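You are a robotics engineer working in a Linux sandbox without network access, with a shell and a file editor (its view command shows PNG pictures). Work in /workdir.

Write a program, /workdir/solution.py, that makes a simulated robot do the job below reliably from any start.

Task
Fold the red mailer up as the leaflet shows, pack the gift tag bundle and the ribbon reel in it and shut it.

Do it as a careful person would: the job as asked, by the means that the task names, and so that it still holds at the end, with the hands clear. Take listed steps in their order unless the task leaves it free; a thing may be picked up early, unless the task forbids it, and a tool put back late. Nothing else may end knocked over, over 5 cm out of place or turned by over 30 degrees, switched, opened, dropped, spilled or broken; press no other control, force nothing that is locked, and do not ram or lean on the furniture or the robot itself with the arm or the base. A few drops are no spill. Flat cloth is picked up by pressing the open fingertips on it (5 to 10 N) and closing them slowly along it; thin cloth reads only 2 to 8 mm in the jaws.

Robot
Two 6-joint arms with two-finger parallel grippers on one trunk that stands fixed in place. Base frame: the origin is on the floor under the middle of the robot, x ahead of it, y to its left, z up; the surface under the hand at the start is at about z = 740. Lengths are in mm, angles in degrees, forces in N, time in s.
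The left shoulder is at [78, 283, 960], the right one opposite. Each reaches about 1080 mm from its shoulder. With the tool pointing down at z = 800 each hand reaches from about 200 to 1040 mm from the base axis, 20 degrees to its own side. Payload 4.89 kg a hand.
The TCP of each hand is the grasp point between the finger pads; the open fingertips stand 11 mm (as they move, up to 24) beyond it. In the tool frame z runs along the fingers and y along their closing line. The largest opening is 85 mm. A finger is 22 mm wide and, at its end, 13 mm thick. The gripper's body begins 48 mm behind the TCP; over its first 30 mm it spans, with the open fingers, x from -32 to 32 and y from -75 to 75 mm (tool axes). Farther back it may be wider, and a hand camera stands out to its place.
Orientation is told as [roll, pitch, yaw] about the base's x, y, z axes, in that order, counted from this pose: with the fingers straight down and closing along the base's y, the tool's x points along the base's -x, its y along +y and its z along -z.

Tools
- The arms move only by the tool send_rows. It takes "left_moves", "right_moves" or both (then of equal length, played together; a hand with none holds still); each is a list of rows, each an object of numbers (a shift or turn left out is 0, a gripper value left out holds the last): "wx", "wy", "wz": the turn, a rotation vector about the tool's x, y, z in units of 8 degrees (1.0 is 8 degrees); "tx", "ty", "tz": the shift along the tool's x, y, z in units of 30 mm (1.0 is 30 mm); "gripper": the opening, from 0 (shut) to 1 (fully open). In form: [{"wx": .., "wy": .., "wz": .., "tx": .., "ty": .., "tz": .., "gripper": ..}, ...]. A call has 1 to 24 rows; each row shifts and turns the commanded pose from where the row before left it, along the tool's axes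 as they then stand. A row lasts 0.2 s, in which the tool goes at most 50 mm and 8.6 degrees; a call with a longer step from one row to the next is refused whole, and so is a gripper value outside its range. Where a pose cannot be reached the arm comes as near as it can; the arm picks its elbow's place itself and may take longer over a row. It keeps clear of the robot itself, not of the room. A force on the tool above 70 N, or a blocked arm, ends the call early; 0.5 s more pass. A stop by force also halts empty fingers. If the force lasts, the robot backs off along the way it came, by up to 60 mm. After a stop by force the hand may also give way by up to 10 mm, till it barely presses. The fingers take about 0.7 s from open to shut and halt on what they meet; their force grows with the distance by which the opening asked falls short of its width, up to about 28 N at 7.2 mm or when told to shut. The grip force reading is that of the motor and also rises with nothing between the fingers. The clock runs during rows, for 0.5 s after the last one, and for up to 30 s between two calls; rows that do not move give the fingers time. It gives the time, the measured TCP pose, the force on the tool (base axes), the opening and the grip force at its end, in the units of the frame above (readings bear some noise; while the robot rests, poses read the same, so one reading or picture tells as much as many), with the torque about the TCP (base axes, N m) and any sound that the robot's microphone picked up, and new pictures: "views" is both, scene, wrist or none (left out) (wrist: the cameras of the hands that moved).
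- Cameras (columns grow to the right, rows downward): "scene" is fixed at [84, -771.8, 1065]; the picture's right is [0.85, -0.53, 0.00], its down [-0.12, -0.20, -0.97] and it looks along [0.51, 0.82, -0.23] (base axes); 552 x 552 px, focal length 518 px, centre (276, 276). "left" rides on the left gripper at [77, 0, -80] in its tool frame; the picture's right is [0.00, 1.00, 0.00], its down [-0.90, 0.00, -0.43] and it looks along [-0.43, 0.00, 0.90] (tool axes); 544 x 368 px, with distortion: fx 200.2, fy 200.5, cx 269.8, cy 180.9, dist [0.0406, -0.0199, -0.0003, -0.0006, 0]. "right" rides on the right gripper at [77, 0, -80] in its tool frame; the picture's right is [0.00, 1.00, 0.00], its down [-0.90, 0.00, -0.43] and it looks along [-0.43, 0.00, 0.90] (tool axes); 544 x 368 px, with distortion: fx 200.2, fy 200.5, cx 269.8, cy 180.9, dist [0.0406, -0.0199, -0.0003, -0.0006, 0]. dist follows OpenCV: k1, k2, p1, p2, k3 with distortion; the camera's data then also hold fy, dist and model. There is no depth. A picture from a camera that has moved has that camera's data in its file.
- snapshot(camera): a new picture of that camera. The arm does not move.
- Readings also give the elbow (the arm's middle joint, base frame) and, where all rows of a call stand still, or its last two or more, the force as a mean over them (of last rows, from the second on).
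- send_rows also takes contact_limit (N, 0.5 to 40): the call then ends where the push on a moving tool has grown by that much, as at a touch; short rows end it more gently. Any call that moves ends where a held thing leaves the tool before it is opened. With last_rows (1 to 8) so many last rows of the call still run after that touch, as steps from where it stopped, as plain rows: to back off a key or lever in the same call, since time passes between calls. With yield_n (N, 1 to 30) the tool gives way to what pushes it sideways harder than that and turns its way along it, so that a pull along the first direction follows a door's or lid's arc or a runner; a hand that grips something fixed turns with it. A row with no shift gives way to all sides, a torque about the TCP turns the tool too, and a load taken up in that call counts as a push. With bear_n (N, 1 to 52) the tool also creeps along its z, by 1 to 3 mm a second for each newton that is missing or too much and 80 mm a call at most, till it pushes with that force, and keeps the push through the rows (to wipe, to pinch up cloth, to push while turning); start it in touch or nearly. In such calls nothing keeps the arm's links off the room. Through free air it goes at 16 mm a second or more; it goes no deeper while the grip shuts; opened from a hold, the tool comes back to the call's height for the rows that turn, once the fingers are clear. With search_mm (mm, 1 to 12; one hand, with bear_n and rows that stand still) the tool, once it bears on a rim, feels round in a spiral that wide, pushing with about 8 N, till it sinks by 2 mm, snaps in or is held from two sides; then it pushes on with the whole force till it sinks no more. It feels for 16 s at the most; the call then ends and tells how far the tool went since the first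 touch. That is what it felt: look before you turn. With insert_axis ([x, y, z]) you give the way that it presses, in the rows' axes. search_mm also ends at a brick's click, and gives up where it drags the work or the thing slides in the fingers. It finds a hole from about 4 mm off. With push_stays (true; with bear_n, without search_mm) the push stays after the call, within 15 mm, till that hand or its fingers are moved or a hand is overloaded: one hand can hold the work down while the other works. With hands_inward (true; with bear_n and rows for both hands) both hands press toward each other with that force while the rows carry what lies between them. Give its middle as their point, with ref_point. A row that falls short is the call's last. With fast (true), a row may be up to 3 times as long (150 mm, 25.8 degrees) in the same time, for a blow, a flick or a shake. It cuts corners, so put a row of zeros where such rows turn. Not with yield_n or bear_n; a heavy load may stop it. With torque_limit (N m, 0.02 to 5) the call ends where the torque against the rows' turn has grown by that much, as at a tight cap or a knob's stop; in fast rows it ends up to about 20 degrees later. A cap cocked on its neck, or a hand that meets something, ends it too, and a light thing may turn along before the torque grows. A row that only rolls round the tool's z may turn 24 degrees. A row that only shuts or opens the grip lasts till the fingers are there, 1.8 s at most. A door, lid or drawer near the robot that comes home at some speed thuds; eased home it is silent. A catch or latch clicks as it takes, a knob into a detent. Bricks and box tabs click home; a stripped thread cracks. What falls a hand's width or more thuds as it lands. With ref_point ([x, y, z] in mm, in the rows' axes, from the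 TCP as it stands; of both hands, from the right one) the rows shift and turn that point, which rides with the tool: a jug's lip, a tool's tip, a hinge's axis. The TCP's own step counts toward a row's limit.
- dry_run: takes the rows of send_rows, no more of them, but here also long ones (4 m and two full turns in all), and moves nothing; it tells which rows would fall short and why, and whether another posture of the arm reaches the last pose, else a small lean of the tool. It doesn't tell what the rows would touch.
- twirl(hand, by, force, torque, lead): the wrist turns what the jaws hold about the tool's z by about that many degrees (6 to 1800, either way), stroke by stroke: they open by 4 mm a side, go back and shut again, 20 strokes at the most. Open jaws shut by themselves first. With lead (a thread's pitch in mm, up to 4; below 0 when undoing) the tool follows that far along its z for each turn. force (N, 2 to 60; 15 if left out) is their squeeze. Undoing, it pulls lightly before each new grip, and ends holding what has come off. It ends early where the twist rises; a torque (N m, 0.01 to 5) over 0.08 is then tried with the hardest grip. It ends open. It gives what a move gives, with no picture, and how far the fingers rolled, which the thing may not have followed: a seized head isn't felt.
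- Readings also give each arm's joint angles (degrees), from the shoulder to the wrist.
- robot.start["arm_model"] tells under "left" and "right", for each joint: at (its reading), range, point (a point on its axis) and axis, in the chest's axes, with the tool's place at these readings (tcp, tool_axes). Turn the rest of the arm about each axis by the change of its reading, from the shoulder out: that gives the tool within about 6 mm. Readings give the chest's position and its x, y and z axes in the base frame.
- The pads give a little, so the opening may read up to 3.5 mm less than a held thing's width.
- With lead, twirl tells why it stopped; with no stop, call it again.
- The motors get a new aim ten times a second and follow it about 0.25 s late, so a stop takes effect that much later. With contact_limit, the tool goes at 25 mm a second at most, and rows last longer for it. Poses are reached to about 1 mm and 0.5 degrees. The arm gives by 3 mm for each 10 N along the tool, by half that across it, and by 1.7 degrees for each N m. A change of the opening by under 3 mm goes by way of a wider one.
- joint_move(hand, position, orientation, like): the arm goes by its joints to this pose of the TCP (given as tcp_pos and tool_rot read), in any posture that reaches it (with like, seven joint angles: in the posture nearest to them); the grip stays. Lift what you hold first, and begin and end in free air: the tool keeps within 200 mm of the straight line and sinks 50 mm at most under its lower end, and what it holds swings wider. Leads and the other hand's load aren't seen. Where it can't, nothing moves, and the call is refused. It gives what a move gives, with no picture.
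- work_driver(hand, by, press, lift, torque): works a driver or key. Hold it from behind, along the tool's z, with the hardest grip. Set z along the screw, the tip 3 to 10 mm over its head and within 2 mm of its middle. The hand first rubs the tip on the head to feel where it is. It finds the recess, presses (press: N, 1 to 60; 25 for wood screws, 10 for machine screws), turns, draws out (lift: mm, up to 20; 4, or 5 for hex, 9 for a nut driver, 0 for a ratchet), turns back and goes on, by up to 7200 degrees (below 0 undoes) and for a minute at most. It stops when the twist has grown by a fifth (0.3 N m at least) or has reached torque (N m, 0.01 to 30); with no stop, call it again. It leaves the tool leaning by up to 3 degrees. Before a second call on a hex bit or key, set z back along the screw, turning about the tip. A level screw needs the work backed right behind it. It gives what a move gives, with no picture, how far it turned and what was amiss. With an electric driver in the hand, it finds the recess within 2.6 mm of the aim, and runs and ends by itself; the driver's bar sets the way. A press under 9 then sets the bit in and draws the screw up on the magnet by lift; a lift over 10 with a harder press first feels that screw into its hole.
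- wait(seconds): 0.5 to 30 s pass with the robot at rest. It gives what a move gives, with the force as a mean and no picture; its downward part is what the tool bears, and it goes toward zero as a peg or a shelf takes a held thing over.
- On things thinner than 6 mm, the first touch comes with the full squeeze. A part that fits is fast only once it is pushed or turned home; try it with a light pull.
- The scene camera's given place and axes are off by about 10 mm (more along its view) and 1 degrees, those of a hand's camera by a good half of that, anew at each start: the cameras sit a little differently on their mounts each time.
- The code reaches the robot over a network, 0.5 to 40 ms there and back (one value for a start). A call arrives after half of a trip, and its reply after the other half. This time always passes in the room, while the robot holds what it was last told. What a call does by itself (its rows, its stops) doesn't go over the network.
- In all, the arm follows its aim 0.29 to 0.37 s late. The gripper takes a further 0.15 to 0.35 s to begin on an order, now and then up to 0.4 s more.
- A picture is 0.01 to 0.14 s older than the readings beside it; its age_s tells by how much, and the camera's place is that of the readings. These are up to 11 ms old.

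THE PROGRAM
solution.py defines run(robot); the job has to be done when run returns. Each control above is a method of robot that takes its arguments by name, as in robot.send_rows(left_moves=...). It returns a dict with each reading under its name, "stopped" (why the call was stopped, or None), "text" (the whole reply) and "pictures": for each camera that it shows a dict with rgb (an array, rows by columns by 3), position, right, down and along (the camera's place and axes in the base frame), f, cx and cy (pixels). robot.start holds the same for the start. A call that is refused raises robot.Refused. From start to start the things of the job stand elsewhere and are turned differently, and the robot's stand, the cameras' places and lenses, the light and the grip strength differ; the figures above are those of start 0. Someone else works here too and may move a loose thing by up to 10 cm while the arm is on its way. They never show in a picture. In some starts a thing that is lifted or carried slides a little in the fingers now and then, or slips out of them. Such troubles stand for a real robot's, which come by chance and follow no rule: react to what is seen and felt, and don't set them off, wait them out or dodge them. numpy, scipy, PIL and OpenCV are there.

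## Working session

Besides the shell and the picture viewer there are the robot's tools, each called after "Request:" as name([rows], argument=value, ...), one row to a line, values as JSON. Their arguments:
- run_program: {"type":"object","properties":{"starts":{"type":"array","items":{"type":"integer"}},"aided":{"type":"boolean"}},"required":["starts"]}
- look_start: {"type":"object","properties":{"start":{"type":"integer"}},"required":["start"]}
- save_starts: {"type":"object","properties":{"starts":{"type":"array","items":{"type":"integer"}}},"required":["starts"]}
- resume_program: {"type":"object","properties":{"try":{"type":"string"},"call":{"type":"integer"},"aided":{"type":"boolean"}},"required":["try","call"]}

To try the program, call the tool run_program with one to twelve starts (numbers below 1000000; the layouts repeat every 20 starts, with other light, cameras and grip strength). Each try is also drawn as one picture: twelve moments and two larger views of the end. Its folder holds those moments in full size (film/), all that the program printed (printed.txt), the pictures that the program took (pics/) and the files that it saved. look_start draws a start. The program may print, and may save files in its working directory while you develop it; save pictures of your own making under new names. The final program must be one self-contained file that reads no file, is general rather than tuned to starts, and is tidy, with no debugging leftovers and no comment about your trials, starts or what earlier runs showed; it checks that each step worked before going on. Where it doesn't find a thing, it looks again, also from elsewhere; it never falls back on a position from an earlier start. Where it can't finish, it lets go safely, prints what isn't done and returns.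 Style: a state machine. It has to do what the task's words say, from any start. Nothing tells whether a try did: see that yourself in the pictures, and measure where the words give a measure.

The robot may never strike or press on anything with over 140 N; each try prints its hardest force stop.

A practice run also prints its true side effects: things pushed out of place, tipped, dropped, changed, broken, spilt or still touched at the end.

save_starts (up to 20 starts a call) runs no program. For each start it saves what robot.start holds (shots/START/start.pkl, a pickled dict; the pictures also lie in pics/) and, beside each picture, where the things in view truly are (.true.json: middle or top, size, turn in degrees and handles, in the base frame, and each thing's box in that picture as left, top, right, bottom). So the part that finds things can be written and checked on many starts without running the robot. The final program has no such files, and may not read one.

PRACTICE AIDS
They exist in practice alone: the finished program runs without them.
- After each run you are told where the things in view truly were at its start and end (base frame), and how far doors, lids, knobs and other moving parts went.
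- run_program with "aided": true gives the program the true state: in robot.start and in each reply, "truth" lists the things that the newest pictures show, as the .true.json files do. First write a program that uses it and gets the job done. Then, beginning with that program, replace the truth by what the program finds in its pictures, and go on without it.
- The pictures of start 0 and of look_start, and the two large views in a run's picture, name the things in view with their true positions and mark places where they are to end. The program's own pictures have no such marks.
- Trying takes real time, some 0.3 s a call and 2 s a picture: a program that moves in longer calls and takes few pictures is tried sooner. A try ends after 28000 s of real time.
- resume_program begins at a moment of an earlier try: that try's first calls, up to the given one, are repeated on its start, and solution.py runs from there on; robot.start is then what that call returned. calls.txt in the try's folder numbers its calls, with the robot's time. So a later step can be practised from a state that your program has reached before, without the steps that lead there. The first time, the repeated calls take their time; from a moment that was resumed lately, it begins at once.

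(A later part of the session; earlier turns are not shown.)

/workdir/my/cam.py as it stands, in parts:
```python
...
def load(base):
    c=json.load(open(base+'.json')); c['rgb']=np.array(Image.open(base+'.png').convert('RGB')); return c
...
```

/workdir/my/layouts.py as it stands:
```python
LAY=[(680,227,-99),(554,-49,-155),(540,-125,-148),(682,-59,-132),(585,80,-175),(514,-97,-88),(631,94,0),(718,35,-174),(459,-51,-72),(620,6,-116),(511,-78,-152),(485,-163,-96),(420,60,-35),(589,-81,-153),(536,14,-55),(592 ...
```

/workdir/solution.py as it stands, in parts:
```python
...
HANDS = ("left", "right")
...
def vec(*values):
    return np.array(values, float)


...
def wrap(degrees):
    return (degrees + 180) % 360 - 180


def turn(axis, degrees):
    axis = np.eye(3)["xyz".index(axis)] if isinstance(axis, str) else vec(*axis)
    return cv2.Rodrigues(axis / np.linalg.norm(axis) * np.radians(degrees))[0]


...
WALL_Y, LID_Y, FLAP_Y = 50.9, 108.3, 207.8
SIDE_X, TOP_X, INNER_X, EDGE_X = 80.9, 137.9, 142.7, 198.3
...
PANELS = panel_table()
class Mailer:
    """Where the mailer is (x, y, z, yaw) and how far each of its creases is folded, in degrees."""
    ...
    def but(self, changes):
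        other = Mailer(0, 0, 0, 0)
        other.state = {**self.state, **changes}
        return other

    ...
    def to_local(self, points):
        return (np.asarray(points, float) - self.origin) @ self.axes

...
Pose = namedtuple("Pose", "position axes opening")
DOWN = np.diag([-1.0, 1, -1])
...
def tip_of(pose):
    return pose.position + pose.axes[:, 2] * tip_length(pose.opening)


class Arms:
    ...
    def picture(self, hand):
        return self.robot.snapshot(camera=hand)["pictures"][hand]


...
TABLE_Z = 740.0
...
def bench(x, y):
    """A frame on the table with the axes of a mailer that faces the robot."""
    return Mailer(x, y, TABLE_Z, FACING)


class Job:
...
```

```bash
cd /workdir; ls runs/010_start17 runs/011_start17 runs/012_start29; cat runs/010_start17/printed.txt | head -80; python3 my/list_truth.py 2>/dev/null | head -50; cat my/list_truth.py; ls start0/pics shots/17 shots/17/pics
```

```text
runs/010_start17:
calls.txt
film
film.png
pics
printed.txt
solution.py

runs/011_start17:
calls.txt
film
film.png
pics
printed.txt
solution.py

runs/012_start29:
calls.txt
film
film.png
pics
printed.txt
solution.py
#1 2s  | L tip[-337.8  -16.6  248.1] F[-0.  -0.2  0.4] o85 | R tip[ 314.9 -120.3  249.8] F[ 1.   0.3 -0.9] o85  M[0. 0. 1.] y-81 t0
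#11 29s press | L tip[ 0.2 20.7  1.5] F[-1.1 -1.8  6.6] o86  M[0. 0. 1.] y-81 t0
#12 31s turn -40 | L tip[-1.4  6.5  1.4] F[1.5 1.8 7.2] o86  M[-1.3 -1.8  1. ] y-82 t0
#13 33s turn back | L tip[-1.5  6.6  1.6] F[-1.3  0.9  8.7] o86  M[ 0.2 -5.1  1. ] y-81 t0
#16 37s press | L tip[-0.5 81.   1.5] F[-0.9 -1.3  5.3] o86  M[0. 0. 1.] y-81 t0
#17 39s turn -40 | L tip[-2.9 67.5  1.2] F[1.9 0.6 9.7] o86  M[-16.2  -6.5   1. ] y-91 t0
#18 40s turn back | L tip[-4.4 67.   1.1] F[-2.2  2.3 10.1] o86  M[-12.4  -8.2   1. ] y-88 t0
#21 44s press | L tip[ 1.4 79.8  1.1] F[-1.7 -4.  13.1] o86 ERR4  M[0. 0. 1.] y-88 t0
#22 46s turn -40 | L tip[ 1.8 67.3 -0.2] F[ 1.   2.3 14.7] o88 ERR3  M[-3.1 -1.9  1. ] y-91 t0
#23 48s turn back | L tip[ 0.6 66.1 -1.2] F[-0.1  1.  15.1] o88  M[-3.1 -1.9  1. ] y-91 t0
#26 52s press | L tip[ 0.7 81.3  1.7] F[-0.  -0.4  0.3] o86  M[0. 0. 1.] y-91 t0
#27 53s turn -40 | L tip[-0.  65.8  1.8] F[-0.1  0.5  0.5] o86  M[-8.  -0.1  1. ] y-96 t0
#28 55s turn back | L tip[ 0.9 65.8  1.8] F[-0.6 -0.   0.1] o86  M[-6.  -0.1  1. ] y-95 t0
0 L [560.6, 351.4, 982.5] [0.0, 0.0, 0.0] R [558.7, -46.1, 1057.3] [0.0, 0.0, 0.0] [0.0, -0.0, 960.1]
    red mailer [680.0, 227.0, 742.0] [161.0, 102.0, 2.0] -99.0
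    gift tag bundle [520.0, 401.0, 748.0] [80.0, 44.0, 16.0] 109.0
    red mailer inside [684.0, 227.0, 743.0] [122.0, 76.0] -99.0
    ribbon reel [642.0, -355.0, 749.0] [52.0, 52.0, 18.0] 62.0
    ['left front ear', 'front wall', 'left outer wall', 'left wall top', 'left inner wall', 'left back ear', 'right front ear', 'back wall', 'right inner wall', 'right outer wall', 'right wall top', 'left lid wing']
1 L [618.4, 162.2, 1046.0] [0.0, 0.0, 0.0] R [673.3, -358.4, 994.7] [0.0, 0.0, 0.0] [-0.1, 0.0, 960.0]
    red mailer [554.0, -49.0, 741.0] [161.0, 102.0, 2.0] -155.0
    gift tag bundle [646.0, 222.0, 748.0] [80.0, 44.0, 16.0] -140.0
    red mailer inside [556.0, -52.0, 742.0] [122.0, 76.0] -155.0
    ribbon reel [445.0, -247.0, 749.0] [52.0, 52.0, 18.0] -36.0
    backing card [704.0, -640.0, 796.0] [140.0, 3.0, 100.0] -90.0
    mountain card [656.0, -640.0, 796.0] [140.0, 3.0, 100.0] -90.0
    snow card [608.0, -640.0, 796.0] [140.0, 3.0, 100.0] -90.0
    ['tuck flap', 'lid', 'right lid wing', 'left front ear', 'left lid wing', 'left wall top', 'left inner wall', 'left outer wall', 'front wall']
2 L [581.0, 142.0, 1076.1] [0.0, 0.0, 0.0] R [593.4, -444.8, 1042.9] [0.0, 0.0, 0.0] [0.0, -0.0, 960.0]
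    red mailer [540.0, -125.0, 741.0] [161.0, 102.0, 2.0] -148.0
    gift tag bundle [591.0, 203.0, 748.0] [80.0, 44.0, 16.0] 147.0
    red mailer inside [542.0, -129.0, 742.0] [122.0, 76.0] -148.0
    ribbon reel [465.0, -333.0, 749.0] [52.0, 52.0, 18.0] 82.0
    village card [610.0, -690.0, 796.0] [140.0, 3.0, 100.0] -90.0
    snow card [658.0, -690.0, 796.0] [140.0, 3.0, 100.0] -90.0
    mountain card [706.0, -690.0, 796.0] [140.0, 3.0, 100.0] -90.0
    backing card [754.0, -690.0, 796.0] [140.0, 3.0, 100.0] -90.0
    card holder [682.0, -690.0, 754.0] [90.0, 180.0, 28.0] -90.0
    ['tuck flap', 'right lid wing', 'lid', 'left front ear', 'right back ear', 'left inner wall', 'back wall']
3 L [560.9, 232.5, 1060.5] [0.0, 0.0, 0.0] R [687.5, -420.5, 1070.6] [0.0, 0.0, 0.0] [0.1, -0.1, 960.0]
    red mailer [682.0, -59.0, 741.0] [161.0, 102.0, 2.0] -132.0
    gift tag bundle [642.0, 183.0, 748.0] [80.0, 44.0, 16.0] -122.0
    red mailer inside [685.0, -61.0, 742.0] [122.0, 76.0] -132.0
    ribbon reel [649.0, -303.0, 749.0] [52.0, 52.0, 18.0] -177.0
    snow card [708.0, -690.0, 796.0] [140.0, 3.0, 100.0] -90.0
    village card [660.0, -690.0, 796.0] [140.0, 3.0, 100.0] -90.0
    mountain card [756.0, -690.0, 796.0] [140.0, 3.0, 100.0] -90.0
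    backing card [804.0, -690.0, 796.0] [140.0, 3.0, 100.0] -90.0
    card holder [732.0, -690.0, 754.0] [90.0, 180.0, 28.0] -90.0
    ['right lid wing', 'left front ear', 'front wall', 'right back ear', 'right inner wall', 'tuck flap', 'left wall top']
4 L [699.8, 296.9, 1044.0] [0.0, 0.0, 0.0] R [538.4, -155.9, 1062.4] [0.0, 0.0, 0.0] [-0.1, 0.1, 960.1]
    red mailer [585.0, 80.0, 741.0] [161.0, 102.0, 2.0] -175.0
    gift tag bundle [512.0, 331.0, 748.0] [80.0, 44.0, 16.0] 113.0
    red mailer inside [585.0, 76.0, 742.0] [122.0, 76.0] -175.0
    ribbon reel [665.0, -334.0, 749.0] [52.0, 52.0, 18.0] -73.0
    ['tuck flap', 'left front ear', 'right lid wing', 'lid', 'front wall', 'right back ear', 'back wall', 'left wall top', 'left lid wing', 'left outer wall', 'left inner wall', 'left back ear']
5 L [549.2, 112.6, 1044.3] [0.0, 0.0, 0.0] R [629.6, -467.0, 1079.3] [0.0, 0.0, 0.0] [-0.0, 0.1, 959.9]
    red mailer [514.0, -97.0, 741.0] [161.0, 102.0, 2.0] -88.0
    gift tag bundle [454.0, 215.0, 748.0] [80.0, 44.0, 16.0] -24.0
    red mailer inside [518.0, -97.0, 742.0] [122.0, 76.0] -88.0
    ribbon reel [391.0, -356.0, 749.0] [52.0, 52.0, 18.0] 78.0
    backing card [654.0, -690.0, 796.0] [140.0, 3.0, 100.0] -90.0
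    mountain card [606.0, -690.0, 796.0] [140.0, 3.0, 100.0] -90.0
import json,pickle
for s in range(20):
    th={}
    for c in ['scene','left','right']:
        for t in json.load(open(f'shots/{s}/pics/000_{c}.true.json'))['things']:
            th.setdefault(t['name'],t)
    d=pickle.load(open(f'shots/{s}/start.pkl','rb'))
    print(s,'L',d['left_tcp_pos'],d['left_tool_rot'],'R',d['right_tcp_pos'],d['right_tool_rot'],d['chest position'])
    for n,t in th.items():
        if 'pivot' in t: continue
        print('   ',n,t.get('centre',t.get('top')),t.get('size'),t.get('yaw'))
    print('   ',[n.split('mailer ')[-1] for n,t in th.items() if 'pivot' in t])
shots/17:
pics
start.pkl

shots/17/pics:
000_left.json
000_left.png
000_left.true.json
000_right.json
000_right.png
000_right.true.json
000_scene.json
000_scene.png
000_scene.true.json

start0/pics:
000_left.json
000_left.png
000_right.json
000_right.png
000_scene.json
000_scene.png
```

View /workdir/start0/pics/000_scene.png

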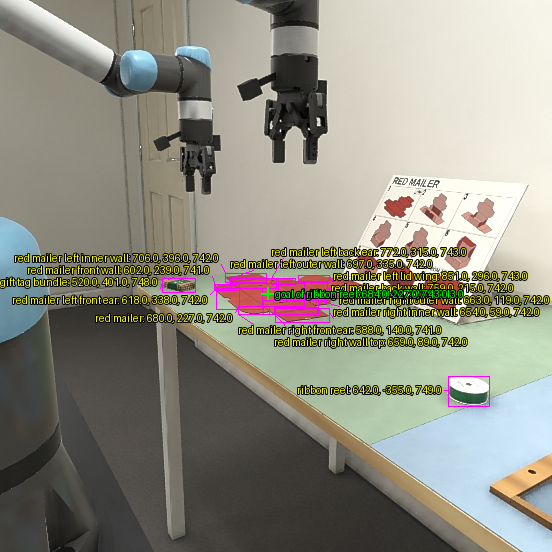

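```bash
cd /workdir; python3 -c "
import json
t=json.load(open('shots/17/pics/000_scene.true.json'))
for x in t['things']: print(x)
"; for i in 003 004 005 006 007 008 009 011; do echo == $i; tail -n 12 runs/${i}_start17/printed.txt | cut -c1-220; done; cat runs/012_start28/calls.txt; ls runs/012_start28/pics
```

```text
{'name': 'red mailer', 'centre': [630.0, -1.0, 741.0], 'size': [161.0, 102.0, 2.0], 'yaw': -81.0, 'tilt': 0, 'foot_top_z': [740.0, 742.0], 'box': [194, 323, 335, 385]}
{'name': 'gift tag bundle', 'centre': [768.0, 221.0, 748.0], 'size': [80.0, 44.0, 16.0], 'yaw': 45.0, 'tilt': 0, 'foot_top_z': [740.0, 756.0], 'box': [226, 267, 258, 292]}
{'name': 'red mailer inside', 'top': [634.0, 0.0, 742.0], 'size': [122.0, 76.0], 'yaw': -81.0}
{'name': 'ribbon reel', 'centre': [583.0, -248.0, 749.0], 'size': [52.0, 52.0, 18.0], 'yaw': 157.0, 'tilt': 0, 'foot_top_z': [740.0, 758.0], 'box': [359, 416, 411, 460]}
{'name': 'red mailer left inner wall', 'centre': [604.0, 167.0, 741.0], 'handles': [[601.0, 188.0, 741.0]], 'moves': 'turns', 'axis': [0.99, 0.15, 0.0], 'pivot': [608.0, 140.0, 741.0], 'now': -0.0, 'shut_open': [90.0, 0.0], 'box': [142, 305, 214, 335]}
{'name': 'red mailer right inner wall', 'centre': [655.0, -170.0, 741.0], 'handles': [[658.0, -190.0, 741.0]], 'moves': 'turns', 'axis': [-0.99, -0.15, 0.0], 'pivot': [651.0, -142.0, 741.0], 'now': -0.0, 'shut_open': [90.0, 0.0], 'box': [329, 368, 413, 416]}
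{'name': 'red mailer left wall top', 'centre': [608.0, 138.0, 741.0], 'moves': 'turns', 'axis': [0.99, 0.15, 0.0], 'pivot': [609.0, 135.0, 741.0], 'now': -0.0, 'shut_open': [90.0, 0.0], 'box': [166, 313, 217, 335]}
{'name': 'red mailer right wall top', 'centre': [651.0, -140.0, 741.0], 'moves': 'turns', 'axis': [-0.99, -0.15, 0.0], 'pivot': [650.0, -137.0, 741.0], 'now': -0.0, 'shut_open': [90.0, 0.0], 'box': [326, 367, 375, 401]}
{'name': 'red mailer left outer wall', 'centre': [613.0, 107.0, 741.0], 'moves': 'turns', 'axis': [0.99, 0.15, 0.0], 'pivot': [617.0, 79.0, 741.0], 'now': -0.0, 'shut_open': [90.0, 0.0], 'box': [166, 313, 246, 348]}
{'name': 'red mailer right outer wall', 'centre': [646.0, -109.0, 741.0], 'moves': 'turns', 'axis': [-0.99, -0.15, 0.0], 'pivot': [642.0, -81.0, 741.0], 'now': -0.0, 'shut_open': [90.0, 0.0], 'box': [286, 354, 374, 401]}
{'name': 'red mailer left back ear', 'centre': [691.0, 110.0, 741.0], 'handles': [[685.0, 126.0, 741.0]], 'moves': 'turns', 'axis': [0.99, 0.15, 0.0], 'pivot': [697.0, 89.0, 741.0], 'now': 0.0, 'shut_open': [90.0, 0.0], 'box': [227, 307, 271, 323]}
{'name': 'red mailer left front ear', 'centre': [537.0, 87.0, 741.0], 'handles': [[539.0, 104.0, 741.0]], 'moves': 'turns', 'axis': [0.99, 0.15, 0.0], 'pivot': [539.0, 64.0, 741.0], 'now': -0.0, 'shut_open': [90.0, 0.0], 'box': [150, 339, 193, 362]}
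{'name': 'red mailer right back ear', 'centre': [722.0, -89.0, 741.0], 'handles': [[720.0, -106.0, 741.0]], 'moves': 'turns', 'axis': [-0.99, -0.15, 0.0], 'pivot': [720.0, -67.0, 741.0], 'now': 0.0, 'shut_open': [90.0, 0.0], 'box': [336, 339, 381, 363]}
{'name': 'red mailer right front ear', 'centre': [568.0, -112.0, 741.0], 'handles': [[574.0, -128.0, 741.0]], 'moves': 'turns', 'axis': [-0.99, -0.15, 0.0], 'pivot': [562.0, -91.0, 741.0], 'now': -0.0, 'shut_open': [90.0, 0.0], 'box': [254, 384, 313, 411]}
{'name': 'red mailer left lid wing', 'centre': [773.0, 115.0, 741.0], 'handles': [[780.0, 137.0, 741.0]], 'moves': 'turns', 'axis': [0.99, 0.15, 0.0], 'pivot': [774.0, 94.0, 741.0], 'now': 0.0, 'shut_open': [90.0, 0.0], 'box': [269, 290, 313, 312]}
{'name': 'red mailer right lid wing', 'centre': [801.0, -70.0, 741.0], 'handles': [[814.0, -88.0, 741.0]], 'moves': 'turns', 'axis': [-0.99, -0.15, 0.0], 'pivot': [796.0, -49.0, 741.0], 'now': 0.0, 'shut_open': [90.0, 0.0], 'box': [357, 316, 415, 340]}
== 003
right_tool_rot: [-0.1, -0.2, -0.1]
right_force: [-0.2, 0.3, -0.4]
right_mean force: [0.46, 0.01, -0.04]
right_ft_torque: [0.02, 0.03, 0.01]
right_opening: 85.1
right_grasp_force: 0.2
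right_joint angles: [4.2, 2.6, 0.0, 100.8, 103.6, 90.1, 4.3]
right_elbow: [79.4, -414.9, 1384.1]
left joints allow a turn about the tool's z of: [170.0, -170.0]
chest position: [-0.1, 0.0, 959.9]
chest axes: [[1.0, 0.0, 0.0], [0.0, 1.0, 0.0], [0.0, 0.0, 1.0]]
{} left [419.3, 300.3, 690.8] [-0.1, 0.1, -0.1] [-0.1, 0.1, 0.2] 42.5 None 62.3
== 004
#10 19s  | L tip[-48.3  10.5   7.9] F[-0.2 -0.2  0.3] o0  M[0.2 1.  1. ] y-81 t0
#11 21s a8 | R tip[  45.3 -118.     7.1] F[ 0.2 -0.1  0. ] o0  M[0.2 1.  1. ] y-81 t0
#11 21s  | L tip[-48.2  10.4   7.9] F[-0.2  0.1  0.1] o0  M[0.2 1.  1. ] y-81 t0
#12 22s a12 | R tip[  45.  -117.2   11. ] F[-0.1  0.2 -0.2] o0  M[0.2 1.  1. ] y-81 t0
#12 22s  | L tip[-48.2  10.4   7.9] F[-0.1 -0.4  0.5] o0  M[0.2 1.  1. ] y-81 t0
#13 24s a16 | R tip[  44.6 -115.4   15.2] F[-0.  -0.2 -0.3] o0  M[0.2 1.  1. ] y-81 t0
#13 24s  | L tip[-48.3  10.5   7.9] F[0.1 0.  0.1] o0  M[0.2 1.  1. ] y-81 t0
#14 26s a20 | R tip[  44.7 -113.5   19.1] F[ 0.3 -0.3  0. ] o0  M[0.2 1.  1. ] y-81 t0
#14 26s  | L tip[-48.3  10.5   7.9] F[-0.2  0.1  0.6] o0  M[0.2 1.  1. ] y-81 t0
#15 28s a30 | R tip[  45.3 -109.1   28.2] F[0.1 0.1 0. ] o0  M[0.2 1.  1. ] y-81 t0
#15 28s  | L tip[-48.2  10.5   7.9] F[0.1 0.1 0.7] o0  M[0.2 1.  1. ] y-81 t0
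  snap scene  M[0.2 1.  1. ] y-81 t0
== 005
#7 14s  | L tip[-49.2  11.7   7.3] F[-0.6 -2.2 19.9] o0 FW=3 M[0.2 1.  1. ] y-81 t0
#8 16s a8 | R tip[  44.7 -116.5    8. ] F[ 1.  -2.9 -0.5] o0 FW=7 M[0.2 1.  1. ] y-81 t0
#8 16s  | L tip[-49.2  11.9   7.3] F[-0.6 -1.5 19.6] o0 FW=7 M[0.2 1.  1. ] y-81 t0
#9 18s a12 | R tip[  45.6 -111.1   13. ] F[ 0.  -0.1 -0. ] o0  M[0.3 2.  1. ] y-81 t0
#9 18s  | L tip[-49.1  12.    7.3] F[-0.5 -1.6 19.5] o0  M[0.3 2.  1. ] y-81 t0
#10 21s a16 | R tip[  44.7 -105.4   15.7] F[ 0.  -0.  -0.2] o0  M[0.3 2.  1. ] y-81 t0
#10 21s  | L tip[-49.1  11.9   7.3] F[-0.6 -1.5 19.8] o0  M[0.3 2.  1. ] y-81 t0
#11 25s a20 | R tip[ 44.5 -99.1  19.4] F[-0.1 -0.  -0.3] o0  M[0.3 2.  1. ] y-81 t0
#11 25s  | L tip[-49.1  11.9   7.3] F[-0.6 -1.6 19.7] o0  M[0.3 2.  1. ] y-81 t0
#12 29s a30 | R tip[ 44.3 -89.8  28.6] F[-0.2 -0.3  0. ] o0  M[0.3 2.  1. ] y-81 t0
#12 29s  | L tip[-49.1  11.9   7.3] F[-0.1 -1.4 19.7] o0  M[0.3 2.  1. ] y-81 t0
  snap scene  M[0.3 2.  1. ] y-81 t0
== 006
#3 6s press | L tip[-29.3  31.3   7.3] F[-1.3 -3.2 20. ] o0  M[0. 0. 1.] y-81 t0
#4 8s table | R tip[  34.7 -124.2   -0.4] F[-0.7  1.1  1.4] o0 STOP stopped in row 8 (right hand): the force on the tool changed by as muc  M[0. 0. 1.] y-81 t0
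#5 10s in | R tip[  35.8 -118.5   -0.1] F[ 0.7 -7.5  1.1] o0  M[0. 0. 1.] y-81 t0
#6 13s arc | R tip[  36.7 -105.2   35.3] F[ 1.5 -9.7  4.8] o0 ERR3 FW=38 M[0.2 1.  1. ] y-81 t0
#6 13s  | L tip[-29.4  32.5   7.5] F[-0.3 -0.3 28.6] o0 FW=38 M[0.2 1.  1. ] y-81 t0
#7 15s wait | R tip[  36.8 -105.    35.3] F[ 1.7 -8.8  4.6] o0 ERR3 FW=38 M[0.2 1.  1. ] y-81 t0
#8 17s release | R tip[  35.2 -127.9   34. ] F[ 0.1 -0.3  0. ] o0 FW=17 M[0.2 1.  1. ] y-81 t0
#9 20s wait | R tip[  35.2 -127.9   34. ] F[-0.1  0.1 -0.2] o0 FW=17 M[0.2 1.  1. ] y-81 t0
== 007
#6 32s arc90 | R tip[ 35.1 -63.2  40.9] F[-0.   0.2  0.1] o0 FW=16 M[-18.5  30.3   1. ] y-84 t0
#7 35s back | R tip[ 35.4 -98.4  27.1] F[-0.   0.   0.2] o0 FW=16 M[-18.5  30.3   1. ] y-84 t0
#8 38s arc105 | R tip[ 34.3 -52.4  40.2] F[ 0.1 -0.  -0. ] o0 FW=16 M[-18.5  30.3   1. ] y-84 t0
#9 40s back | R tip[ 34.  -86.9  35.9] F[ 0.  -0.1 -0.2] o0 FW=16 M[-18.5  30.3   1. ] y-84 t0
#10 44s arc115 | R tip[ 35.1 -44.4  37.2] F[0.1 0.1 0.1] o0 FW=16 M[-18.3  31.3   1. ] y-84 t0
#11 46s back | R tip[ 35.3 -76.4  38.9] F[-0.1 -0.4  0.1] o0 FW=16 M[-18.3  31.3   1. ] y-84 t0
#12 50s arc125 | R tip[ 35.2 -37.6  34.5] F[0.1 0.2 0.2] o0 FW=16 M[-18.3  31.3   1. ] y-84 t0
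#13 52s back | R tip[ 34.9 -67.4  41. ] F[ 0.2  0.2 -0.3] o0 FW=16 M[-19.3  31.4   1. ] y-84 t0
#14 55s arc140 | R tip[ 35.1 -31.7  26.7] F[ 0.1 -0.1  0. ] o0 FW=16 M[-19.3  31.4   1. ] y-84 t0
#15 57s back | R tip[ 34.3 -55.5  40.6] F[0.1 0.1 0.1] o0 FW=16 M[-19.3  31.4   1. ] y-84 t0
#16 62s wait | R tip[ 34.2 -81.6  35.9] F[ 0.1 -0.1  0.1] o0 FW=16 M[-19.3  31.4   1. ] y-84 t0
#16 93s wait30 | L tip[-58.7  78.    7.3] F[ 2.  -2.7 20.3] o0 ERR3 | R tip[ 34.2 -81.5  35.9] F[-0. -0. -0.] o0 FW=16 M[-19.3  31.4   1. ] y-84 t0
== 008
#6 33s arc90 | R tip[ 35.1 -63.5  41.1] F[-0.  -1.3  0.6] o0 FW=85 M[1.5 2.8 2. ] y-80 t1
#7 35s back | R tip[ 35.6 -98.4  27.3] F[-0.3 -0.2 -0.1] o0 FW=46 M[1.5 2.8 2. ] y-80 t1
#8 39s arc105 | R tip[ 34.4 -52.5  40.9] F[-0.5 -1.4  0.5] o0 FW=99 M[1.5 2.8 1. ] y-79 t0
#9 41s back | R tip[ 34.4 -86.8  35.9] F[-0.1 -0.1 -0.2] o0 FW=60 M[1.5 2.8 2. ] y-79 t1
#10 44s arc115 | R tip[ 34.8 -44.5  37.2] F[ 0.6 -1.3  0.8] o0 FW=112 M[1.5 2.8 1. ] y-79 t0
#11 47s back | R tip[ 34.8 -76.   38.8] F[-0.2 -0.4 -0.2] o0 BW=1 FW=72 M[1.5 2.8 2. ] y-79 t1
#12 50s arc125 | R tip[ 35.6 -38.6  34.4] F[-0.8 -1.6  0.6] o0 FW=121 M[2.4 2.7 1. ] y-79 t0
#13 52s back | R tip[ 35.3 -67.   40.8] F[-0.  -0.3  0. ] o0 BW=1 FW=81 M[2.4 2.7 2. ] y-79 t1
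#14 56s arc140 | R tip[ 35.2 -32.2  26.6] F[ 0.  -0.5  1.7] o0 FW=136 M[2.4 2.7 1. ] y-79 t0
#15 58s back | R tip[ 34.  -55.4  41.2] F[ 0.1 -0.7 -0.1] o0 BW=1 FW=94 M[2.6 3.6 2. ] y-79 t1
#16 63s wait | R tip[ 34.4 -81.6  35.8] F[ 0.1 -0.  -0.1] o0 FW=74 M[2.6 3.6 2. ] y-79 t1
#16 93s wait30 | L tip[-59.2  80.    7.6] F[-0.  -1.3 19.7] o0 ERR4 | R tip[ 34.4 -81.6  35.8] F[ 0. -0. -0.] o0 FW=74 M[1.6 3.8 1. ] y-79 t1
== 009
    rest [0.05, 0.01, -0.07] 99.1 [ 25.  -87.2  39.2]
    back to 80 [0.3, 0.91, 0.74] 76.1 [ 24.1 -47.   45.9]
    rest [0.03, -0.06, 0.02] 79.9 [ 25.8 -10.   46.4]
    back to 65 [0.07, 0.76, 0.08] 54.0 [ 25.6 -59.   43.9]
    rest [0.06, -0.1, 0.05] 78.5 [25.8 -8.7 46.6]
    back to 50 [0.1, 0.94, 0.49] 40.5 [ 25.8 -68.4  37.5]
    rest [0.1, 0.32, -0.11] 68.8 [ 24.5 -10.6  47.9]
    back to 30 [-0.22, 0.39, 0.32] 28.8 [ 25.9 -78.2  26.1]
    rest [-0.03, 0.03, 0.06] 56.2 [ 25.6 -10.3  47.9]
    back to 10 [-0.11, -0.25, 0.64] 13.1 [ 24.3 -83.6  12.2]
    rest [-0.01, -0.2, 0.16] 39.2 [ 25.8 -10.2  47.4]
#25 236s end | L tip[-59.3  79.1   7.6] F[ 0.  -0.5 19.5] o0 ERR5 | R tip[ 25.8 -10.2  47.4] F[-0.  -0.2  0.2] o0 ERR3 FW=39 RFE=-4 M[0.2 1.  1. ] y-79 t0
== 011
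#2 6s press | L tip[-0.5 42.6  1.3] F[-1.7 -2.   7.7] o0  M[0. 0. 1.] y-81 t0
#3 7s drag -40 | L tip[-0.9  6.1  1.3] F[ 0.6  4.5 11.3] o0 ERR4  M[  0.5 -22.4   1. ] y-81 t0
#4 8s drag +20 | L tip[-0.5 22.1  1.5] F[ 0.1 -4.8 11. ] o0 ERR3  M[  1.8 -14.5   1. ] y-81 t0
#7 13s both | L tip[-149.4   -0.     1.2] F[-0.7 -1.3  6. ] o0 | R tip[148.1   0.    1.4] F[ 0.2 -1.8  6. ] o0  M[0. 0. 1.] y-81 t0
#8 15s turn -30 | L tip[-130.3   74.3    1.2] F[-2.8 -6.1 15.7] o0 | R tip[128.7 -74.9   1.3] F[1.8 1.5 4.4] o0  M[ 3.7 10.6  1. ] y-100 t0
#9 18s turn 0 | L tip[-149.8    1.9    1.5] F[0.5 3.5 7.5] o0 | R tip[148.9  -2.2   1.3] F[ 0.7 -3.5  7.3] o0  M[-0.9 13.3  1. ] y-80 t0
#10 19s up | L tip[-150.     0.7   28.3] F[-0.2  0.6 -0.6] o0 | R tip[148.7  -2.2  29. ] F[-0.  -0.1 -0.9] o0  M[-1.9 13.5  1. ] y-80 t0
1 2.4 s send_rows
2 2.4 s snapshot
3 2.4 s snapshot
4 8.1 s send_rows
5 8.1 s snapshot
6 8.1 s snapshot
7 11.4 s send_rows
8 11.4 s snapshot
9 11.4 s snapshot
000_left.json
000_left.png
000_right.json
000_right.png
000_scene.json
000_scene.png
002_left.json
002_left.png
003_right.json
003_right.png
006_left.json
006_left.png
007_right.json
007_right.png
009_left.json
009_left.png
010_right.json
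010_right.png
```

```bash
cd /workdir; cat runs/008_start17/solution.py | sed -n '/^def run/,$p'; cat runs/006_start17/solution.py | sed -n '/^def run/,$p';  head -30 runs/008_start17/printed.txt | cut -c1-200; head -60 runs/009_start17/printed.txt | cut -c1-200; ls pics
```

```text
def run(robot):
    s=Rig(robot); s.frame()
    RL=s.tool(180,(35,180)); RR=s.tool(-90)
    s.free('left')
    s.path(left=s.at((-60,80,11),RL),right=s.at((35,-125,3),RR),hold=2,show=False)
    s.press('left',20)
    def arc(a):
        c,n=np.cos(np.radians(a)),np.sin(np.radians(a))
        if a<=90: return s.at((35,-50.9-56.5*c-.8*n-11,max(3,56*n-15)),RR)
        return s.at((35,-50.9-41*c-.8*n-11,41*n+.8),RR)
    for A in (60,90,105,115,125,140):
        s.path(right=[arc(a) for a in list(range(max(15,A-50),A,8))+[A]],hold=6,tag=f'arc{A}')
        s.path(right=[arc(a) for a in range(A-8,A-45,-8)],hold=3,tag=f'back',views='wrist' if A==115 else 'none')
    s.path(right=[arc(70)],hold=20,tag='wait')
    s.rd=robot.wait(seconds=30); s.truth(); s.show('wait30')
def run(robot):
    s=Rig(robot); s.frame()
    RL=s.tool(180,(35,180)); RR=s.tool(-90)
    s.path(left=s.at((-30,30,100),RL),right=s.at((15,-130,100),RR),show=False)
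    s.path(left=s.at((-30,30,11),RL),right=s.at((35,-123,5),RR),hold=2,show=False)
    s.press('left',30)
    s.shift('right',(0,0,-8),contact_limit=3,mm=1,tag='table')
    ax=[float(a) for a in RR.T@s.M@V(0,0,-1)]
    t0=s.tip('right')
    def arc(a,r): 
        return s.at((35,-50.9-r*np.cos(np.radians(a))-11,r*np.sin(np.radians(a))-0.5),RR)
    s.path(right=[arc(0,54)],mm=3,hold=2,tag='in')
    s.path(right=[arc(a,53.5) for a in (3,8,14,20,27,34,40)],hold=3,tag='arc',views='wrist')
    s.show('',['left'])
    s.path(right=[arc(40,53.5)],hold=10,tag='wait')
    s.shift('right',(0,-25,0),hold=3,tag='release')
    s.shift('right',(0,0,0),hold=10,tag='wait',views='wrist')
#3 24s press | L tip[-59.5  78.6   7.5] F[-1.3 -3.6 16.1] o0 ERR4 FW=17 M[0. 0. 1.] y-81 t0
#4 27s arc60 | R tip[ 35.9 -90.5  34.2] F[ 0.3 -2.8  1.2] o0 FW=58 M[1.3 1.8 1. ] y-80 t0
#5 30s back | R tip[  34.6 -114.5    3.8] F[ 0.1  0.2 -0.2] o0 FW=28 M[1.3 1.8 1. ] y-80 t0
#6 33s arc90 | R tip[ 35.1 -63.5  41.1] F[-0.  -1.3  0.6] o0 FW=85 M[1.5 2.8 2. ] y-80 t1
#7 35s back | R tip[ 35.6 -98.4  27.3] F[-0.3 -0.2 -0.1] o0 FW=46 M[1.5 2.8 2. ] y-80 t1
#8 39s arc105 | R tip[ 34.4 -52.5  40.9] F[-0.5 -1.4  0.5] o0 FW=99 M[1.5 2.8 1. ] y-79 t0
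#9 41s back | R tip[ 34.4 -86.8  35.9] F[-0.1 -0.1 -0.2] o0 FW=60 M[1.5 2.8 2. ] y-79 t1
#10 44s arc115 | R tip[ 34.8 -44.5  37.2] F[ 0.6 -1.3  0.8] o0 FW=112 M[1.5 2.8 1. ] y-79 t0
#11 47s back | R tip[ 34.8 -76.   38.8] F[-0.2 -0.4 -0.2] o0 BW=1 FW=72 M[1.5 2.8 2. ] y-79 t1
#12 50s arc125 | R tip[ 35.6 -38.6  34.4] F[-0.8 -1.6  0.6] o0 FW=121 M[2.4 2.7 1. ] y-79 t0
#13 52s back | R tip[ 35.3 -67.   40.8] F[-0.  -0.3  0. ] o0 BW=1 FW=81 M[2.4 2.7 2. ] y-79 t1
#14 56s arc140 | R tip[ 35.2 -32.2  26.6] F[ 0.  -0.5  1.7] o0 FW=136 M[2.4 2.7 1. ] y-79 t0
#15 58s back | R tip[ 34.  -55.4  41.2] F[ 0.1 -0.7 -0.1] o0 BW=1 FW=94 M[2.6 3.6 2. ] y-79 t1
#16 63s wait | R tip[ 34.4 -81.6  35.8] F[ 0.1 -0.  -0.1] o0 FW=74 M[2.6 3.6 2. ] y-79 t1
#16 93s wait30 | L tip[-59.2  80.    7.6] F[-0.  -1.3 19.7] o0 ERR4 | R tip[ 34.4 -81.6  35.8] F[ 0. -0. -0.] o0 FW=74 M[1.6 3.8 1. ] y-79 t1
    zero [-0.08, -0.13, 0.08] 74.4 [ 28.8 -86.4  35.4]
    at 100 [0.0, -0.62, 0.19] 98.6 [ 24.7 -55.4  47.5]
    rest [-0.06, -0.14, 0.02] 74.5 [ 25.8 -85.3  40.5]
    at 120 [-0.23, -0.79, 0.47] 118.6 [ 25.8 -41.1  41.6]
    rest [-0.1, -0.31, -0.03] 74.5 [ 25.1 -85.3  41.4]
    at 150 [0.77, -3.51, 2.5] 145.7 [ 26.3 -24.1  27. ]
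    rest [0.05, -0.15, 0.09] 83.0 [ 25.9 -85.3  40.8]
    at 150 [-0.34, -2.04, 2.94] 146.4 [ 25.4 -23.4  26.5]
    rest [-0.1, -0.09, -0.21] 87.5 [ 25.4 -86.   40.6]
    at 165 [0.24, -5.46, 10.35] 158.7 [ 25.1 -18.4  17.7]
    rest [0.16, -0.18, -0.09] 93.2 [ 25.7 -82.   44. ]
    at 176 [-0.51, -2.71, 11.86] 167.2 [ 25.5 -16.   11.1]
    rest [0.05, 0.01, -0.07] 99.1 [ 25.  -87.2  39.2]
    back to 80 [0.3, 0.91, 0.74] 76.1 [ 24.1 -47.   45.9]
    rest [0.03, -0.06, 0.02] 79.9 [ 25.8 -10.   46.4]
    back to 65 [0.07, 0.76, 0.08] 54.0 [ 25.6 -59.   43.9]
    rest [0.06, -0.1, 0.05] 78.5 [25.8 -8.7 46.6]
    back to 50 [0.1, 0.94, 0.49] 40.5 [ 25.8 -68.4  37.5]
    rest [0.1, 0.32, -0.11] 68.8 [ 24.5 -10.6  47.9]
    back to 30 [-0.22, 0.39, 0.32] 28.8 [ 25.9 -78.2  26.1]
    rest [-0.03, 0.03, 0.06] 56.2 [ 25.6 -10.3  47.9]
    back to 10 [-0.11, -0.25, 0.64] 13.1 [ 24.3 -83.6  12.2]
    rest [-0.01, -0.2, 0.16] 39.2 [ 25.8 -10.2  47.4]
#25 236s end | L tip[-59.3  79.1   7.6] F[ 0.  -0.5 19.5] o0 ERR5 | R tip[ 25.8 -10.2  47.4] F[-0.  -0.2  0.2] o0 ERR3 FW=39 RFE=-4 M[0.2 1.  1. ] y-79 t0
```

```bash
cd /workdir; cat my/t2.py; cat > my/dev.py <<'EOF'


# ================================================================= dev harness
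import base64, pickle, sys, time as _time
np.set_printoptions(precision=1, suppress=True, linewidth=220)


def _ab(n):
    return ''.join(w[0] for w in n.split()).upper() if ' ' in n else n


_NAMES = {'front wall': 'front', 'back wall': 'back', 'lid': 'lid', 'tuck flap': 'flap'}
for _h in HANDS:
    _NAMES.update({f'{_h} front ear': f'{_h} front ear', f'{_h} back ear': f'{_h} back ear', f'{_h} outer wall': f'{_h} outer',
                   f'{_h} wall top': f'{_h} top', f'{_h} inner wall': f'{_h} inner', f'{_h} lid wing': f'{_h} wing'})


class Proxy:
    def __init__(s, robot, n=0):
        s.r, s.start, s.Refused, s.n = robot, robot.start, robot.Refused, n
        s.T, s.ang, s.shown, s.m, s.job, s.fresh = {}, {}, {}, None, None, set()
        s.take(robot.start)

    def take(s, rd):
        s.fresh = set()
        for t in rd.get('truth') or []:
            n = t['name'].replace('red mailer ', '')
            s.T[n] = t
            s.fresh.add(n)
            if n in _NAMES: s.ang[_NAMES[n]] = t['now']
        if 'red mailer' in s.T:
            t = s.T['red mailer']
            x, y, yaw = *t['centre'][:2], t['yaw']
            A, B = [(0, 0)], [t['centre'][:2]]
            for n, p in (('front wall', (0, -WALL_Y)), ('back wall', (0, WALL_Y)), ('left outer wall', (-SIDE_X, 0)), ('right outer wall', (SIDE_X, 0))):
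                if n in s.fresh: A.append(p); B.append(s.T[n]['pivot'][:2])
            R = turn('z', yaw)[:2, :2]
            x, y = (np.array(B) - np.array(A) @ R.T).mean(0)
            s.m = Mailer(x, y, TABLE_Z, yaw).but(s.ang)

    def news(s):
        o = ''
        for k, v in s.ang.items():
            if abs(v - s.shown.get(k, 0)) > 1.5: o += f' {_ab(k)}={v:.0f}'; s.shown[k] = v
        for n, k in (('red mailer', 'M'), ('gift tag bundle', 'BUN'), ('ribbon reel', 'REEL')):
            if n in s.T:
                t = s.T[n]; v = np.array([*t['centre'], t['yaw'], t['tilt']])
                if np.abs(v - s.shown.get(k, 0)).max() > 1.1: o += f" {k}{v.astype(int).tolist()}"; s.shown[k] = v
        return o

    def __getattr__(s, name):
        def call(**k):
            rd = getattr(s.r, name)(**k)
            if name == 'dry_run': return rd
            s.n += 1; s.take(rd)
            f = sys._getframe(1); who = []
            while f and len(who) < 9:
                if f.f_code.co_name not in ('move', 'go', 'call', '<listcomp>', '<dictcomp>', 'run', 'picture', 'step', '<module>', '<lambda>'): who.append(f.f_code.co_name)
                if f.f_code.co_name in ('run', 'step'): break
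                f = f.f_back
            m = s.m or (s.job and s.job.mailer) or bench(0, 0)
            o = f"#{s.n} {rd.get('time', 0):.0f}s {'<'.join(who[:2])}"
            for h in HANDS:
                if name == 'wait' or f'{h}_moves' in k:
                    ax = Rotation.from_euler('xyz', rd[f'{h}_tool_rot'], degrees=True).as_matrix() @ DOWN
                    tip = m.to_local(tip_of(Pose(vec(*rd[f'{h}_tcp_pos']), ax, rd[f'{h}_opening'])))
                    F = vec(*rd.get(f'{h}_mean force', rd[f'{h}_force'])) @ m.axes
                    o += f" {h[0].upper()}({tip[0]:.0f},{tip[1]:.0f},{tip[2]:.1f})o{rd[f'{h}_opening']:.0f}"
                    if np.linalg.norm(F) > 1.3: o += f" F({F[0]:.1f},{F[1]:.1f},{F[2]:.1f})"
            if rd.get('stopped'): o += ' STOP' + ('' if 'changed by as much' in rd['stopped'] else ':' + rd['stopped'][:110])
            for l in rd['text'].split('\n'):
                if any(w in l for w in ('sound', 'short', 'heard', 'click')) and 'stopped' not in l: o += ' [' + l[:140] + ']'
            news = s.news()
            if name != 'snapshot' or news: print(o + news)
            return rd
        return call


def diff(job):
    m, t = job.mailer, job.arms.robot.m
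    if t is None: return f"est {m.origin} {m['yaw']:.1f} " + ' '.join(f'{_ab(k)}={m[k]:.0f}' for k in list(PANELS)[1:] if abs(m[k]) > 3)
    d = t.to_local(m.origin)
    return f"err({d[0]:.1f},{d[1]:.1f},{wrap(m['yaw'] - t['yaw']):.1f}) " + ' '.join(
        f'{_ab(k)}:{m[k]:.0f}/{t[k]:.0f}' for k in list(PANELS)[1:] if abs(m[k] - t[k]) > 4)


_locate = Job.locate


def locate(self, *a, **k):
    p = self.arms.robot
    before = self.mailer
    t0 = _time.process_time()
    try:
        r = _locate(self, *a, **k)
    except Trouble as e:
        if not TRUTH: raise
        print('   locate failed', e); r = None
    print(f'   locate #{p.n} {r} {_time.process_time() - t0:.1f}s', diff(self))
    LOG.append(dict(n=p.n, before=before.state, after=self.mailer.state, truth=p.m and p.m.state, fresh=set(p.fresh), mounts=dict(self.mounts), kw=k,
                    views=[(v.hand, {a: b for a, b in v.picture.items()}) for v in a[0]]))
    if TRUTH and p.m: self.mailer = p.m
    return r


Job.locate = locate
LOG = []


def run(robot):
    saved = pickle.loads(base64.b64decode(SAVED)) if SAVED else None
    p = Proxy(robot, saved['n'] if saved else 0)
    job = p.job = Job(p)
    state = FIRST
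    if saved:
        job.__dict__.update(saved['job']); job.mailer = job.mailer and Mailer(0, 0, 0, 0).but(job.mailer)
        job.arms.aim = {h: Pose(*v) for h, v in saved['aim'].items()}
        p.ang = {**saved['ang'], **p.ang}; p.T = {**saved['T'], **p.T}; p.take(robot.start); p.news(); state = saved['state']
    state = BEGIN or state
    states = []
    try:
        while state:
            d = {k: v for k, v in job.__dict__.items() if k != 'arms'}
            d['mailer'] = d['mailer'] and d['mailer'].state
            states.append(pickle.dumps(dict(n=p.n, state=state, job=d, aim={h: tuple(v) for h, v in job.arms.aim.items()}, ang=dict(p.ang), T=dict(p.T))))
            print(f'== {state} at call {p.n}')
            if state == STOP: break
            state = job.step(state)
    finally:
        pickle.dump(states, open('states.pkl', 'wb'))
        pickle.dump(LOG, open('log.pkl', 'wb'))
        if p.m: print('TRUE', ' '.join(f'{_ab(k)}={v:.0f}' for k, v in p.ang.items() if abs(v) > 1))
EOF
cat > b.py <<'EOF'
#!/usr/bin/env python3
"""b.py final | b.py [truth] [stop=S] [from=RUN:STATE[:k]] [begin=S] [extra=file]"""
import sys,glob,pickle,base64
src=''.join(open(f).read() for f in sorted(glob.glob('/workdir/src/[a-z]_*.py')))
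a=dict((x.split('=',1)+[True])[:2] for x in sys.argv[1:])
if 'final' not in a:
    saved=''
    if 'from' in a:
        r,st,*k=a['from'].split(':'); d=glob.glob(f'/workdir/runs/{r}*')[0]
        S=[s for s in pickle.load(open(d+'/states.pkl','rb')) if pickle.loads(s)['state']==st.replace('_',' ') or pickle.loads(s)['state']==st][int(k[0]) if k else 0]
        saved=base64.b64encode(S).decode(); print('resume',d.split('/')[-1],'call',pickle.loads(S)['n'])
    if 'extra' in a: src+='\n'+open(a['extra']).read()
    src+=f"\nTRUTH={'truth' in a}\nSTOP={a.get('stop')!r}\nBEGIN={a.get('begin')!r}\nSAVED={saved!r}\n"+open('/workdir/my/dev.py').read()
compile(src,'s','exec'); open('/workdir/solution.py','w').write(src)
EOF
chmod +x b.py; cat runs/009_start17/calls.txt | head -5; cat runs/011_start17/calls.txt | head
```

```text
exec(open('/workdir/my/check.py').read()); exec(open('/workdir/my/layouts.py').read())
import itertools
hp=hand_pose
def gcloud(p): return np.vstack([box_pts(b,10)@p.axes.T+p.position for k,b in boxes(p.opening)])
m=Mailer(600,0,740,-90); Wk=[gcloud(hp(m,p)) for p in((-20,-62,30),(-20,-27,25))]
good=[]
for a,b,l,t in itertools.product((0,20,40),(40,70,100),(20,30),(20,45,70)):
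    for k in(0,90,-90):
        H=hp(m,(a,b,3),camera=t+k,lean=l,toward=t); g=min(cdist(gcloud(H),w).min() for w in Wk)
        if g<25: continue
        n=[v for ang in(90,120,143) for kk,v in near(H,A(m,front=ang),8).items() if not kk.startswith(('pad','back'))]
        if n: continue
        good.append((a,b,l,t,k,round(g)))
print(len(good),good)
def ev(cfg,lay):
    a,b,l,t,k,_=cfg; m=Mailer(lay[0],lay[1],740,lay[2]); w='left' if sin(lay[2]-90)>0 else 'right'; h=OTHER[w]
    s=np.sign(m.to_local(vec(60,-420*SIDE[h],740))[0])
    mir=lambda x:x if s>0 else 180-x
    H=hp(m,(s*a,b,3),camera=mir(t+k),lean=l,toward=mir(t)); q,e=ik(h,H)
    if e>1 or margin(h,q)<8: return -100
    ch=cloud(h,H,q); g=99
    for p in((-s*20,-119,0),(-s*20,-27,25)):
        P=hp(m,p); q,e=ik(w,P)
        if e>1 or margin(w,q)<8: return -200
        g=min(g,arm_gap(ch,cloud(w,P,q))[0])
    return round(g)
for c in good:
    if c[0]+c[1]/4<=50 and c[2]==30:
        print(c,[ev(c,LAY[i]) for i in(0,3,6,7,11,12,15,16,17,19)])
1 2.9 s send_rows
2 4.5 s send_rows
3 6.2 s send_rows
4 8.3 s send_rows
5 10.0 s send_rows
1 1.5 s send_rows
2 4.4 s send_rows
3 5.8 s send_rows
4 7.3 s send_rows
5 8.1 s send_rows
6 9.3 s send_rows
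7 11.8 s send_rows
8 13.2 s send_rows
9 15.4 s send_rows
10 17.7 s send_rows
```

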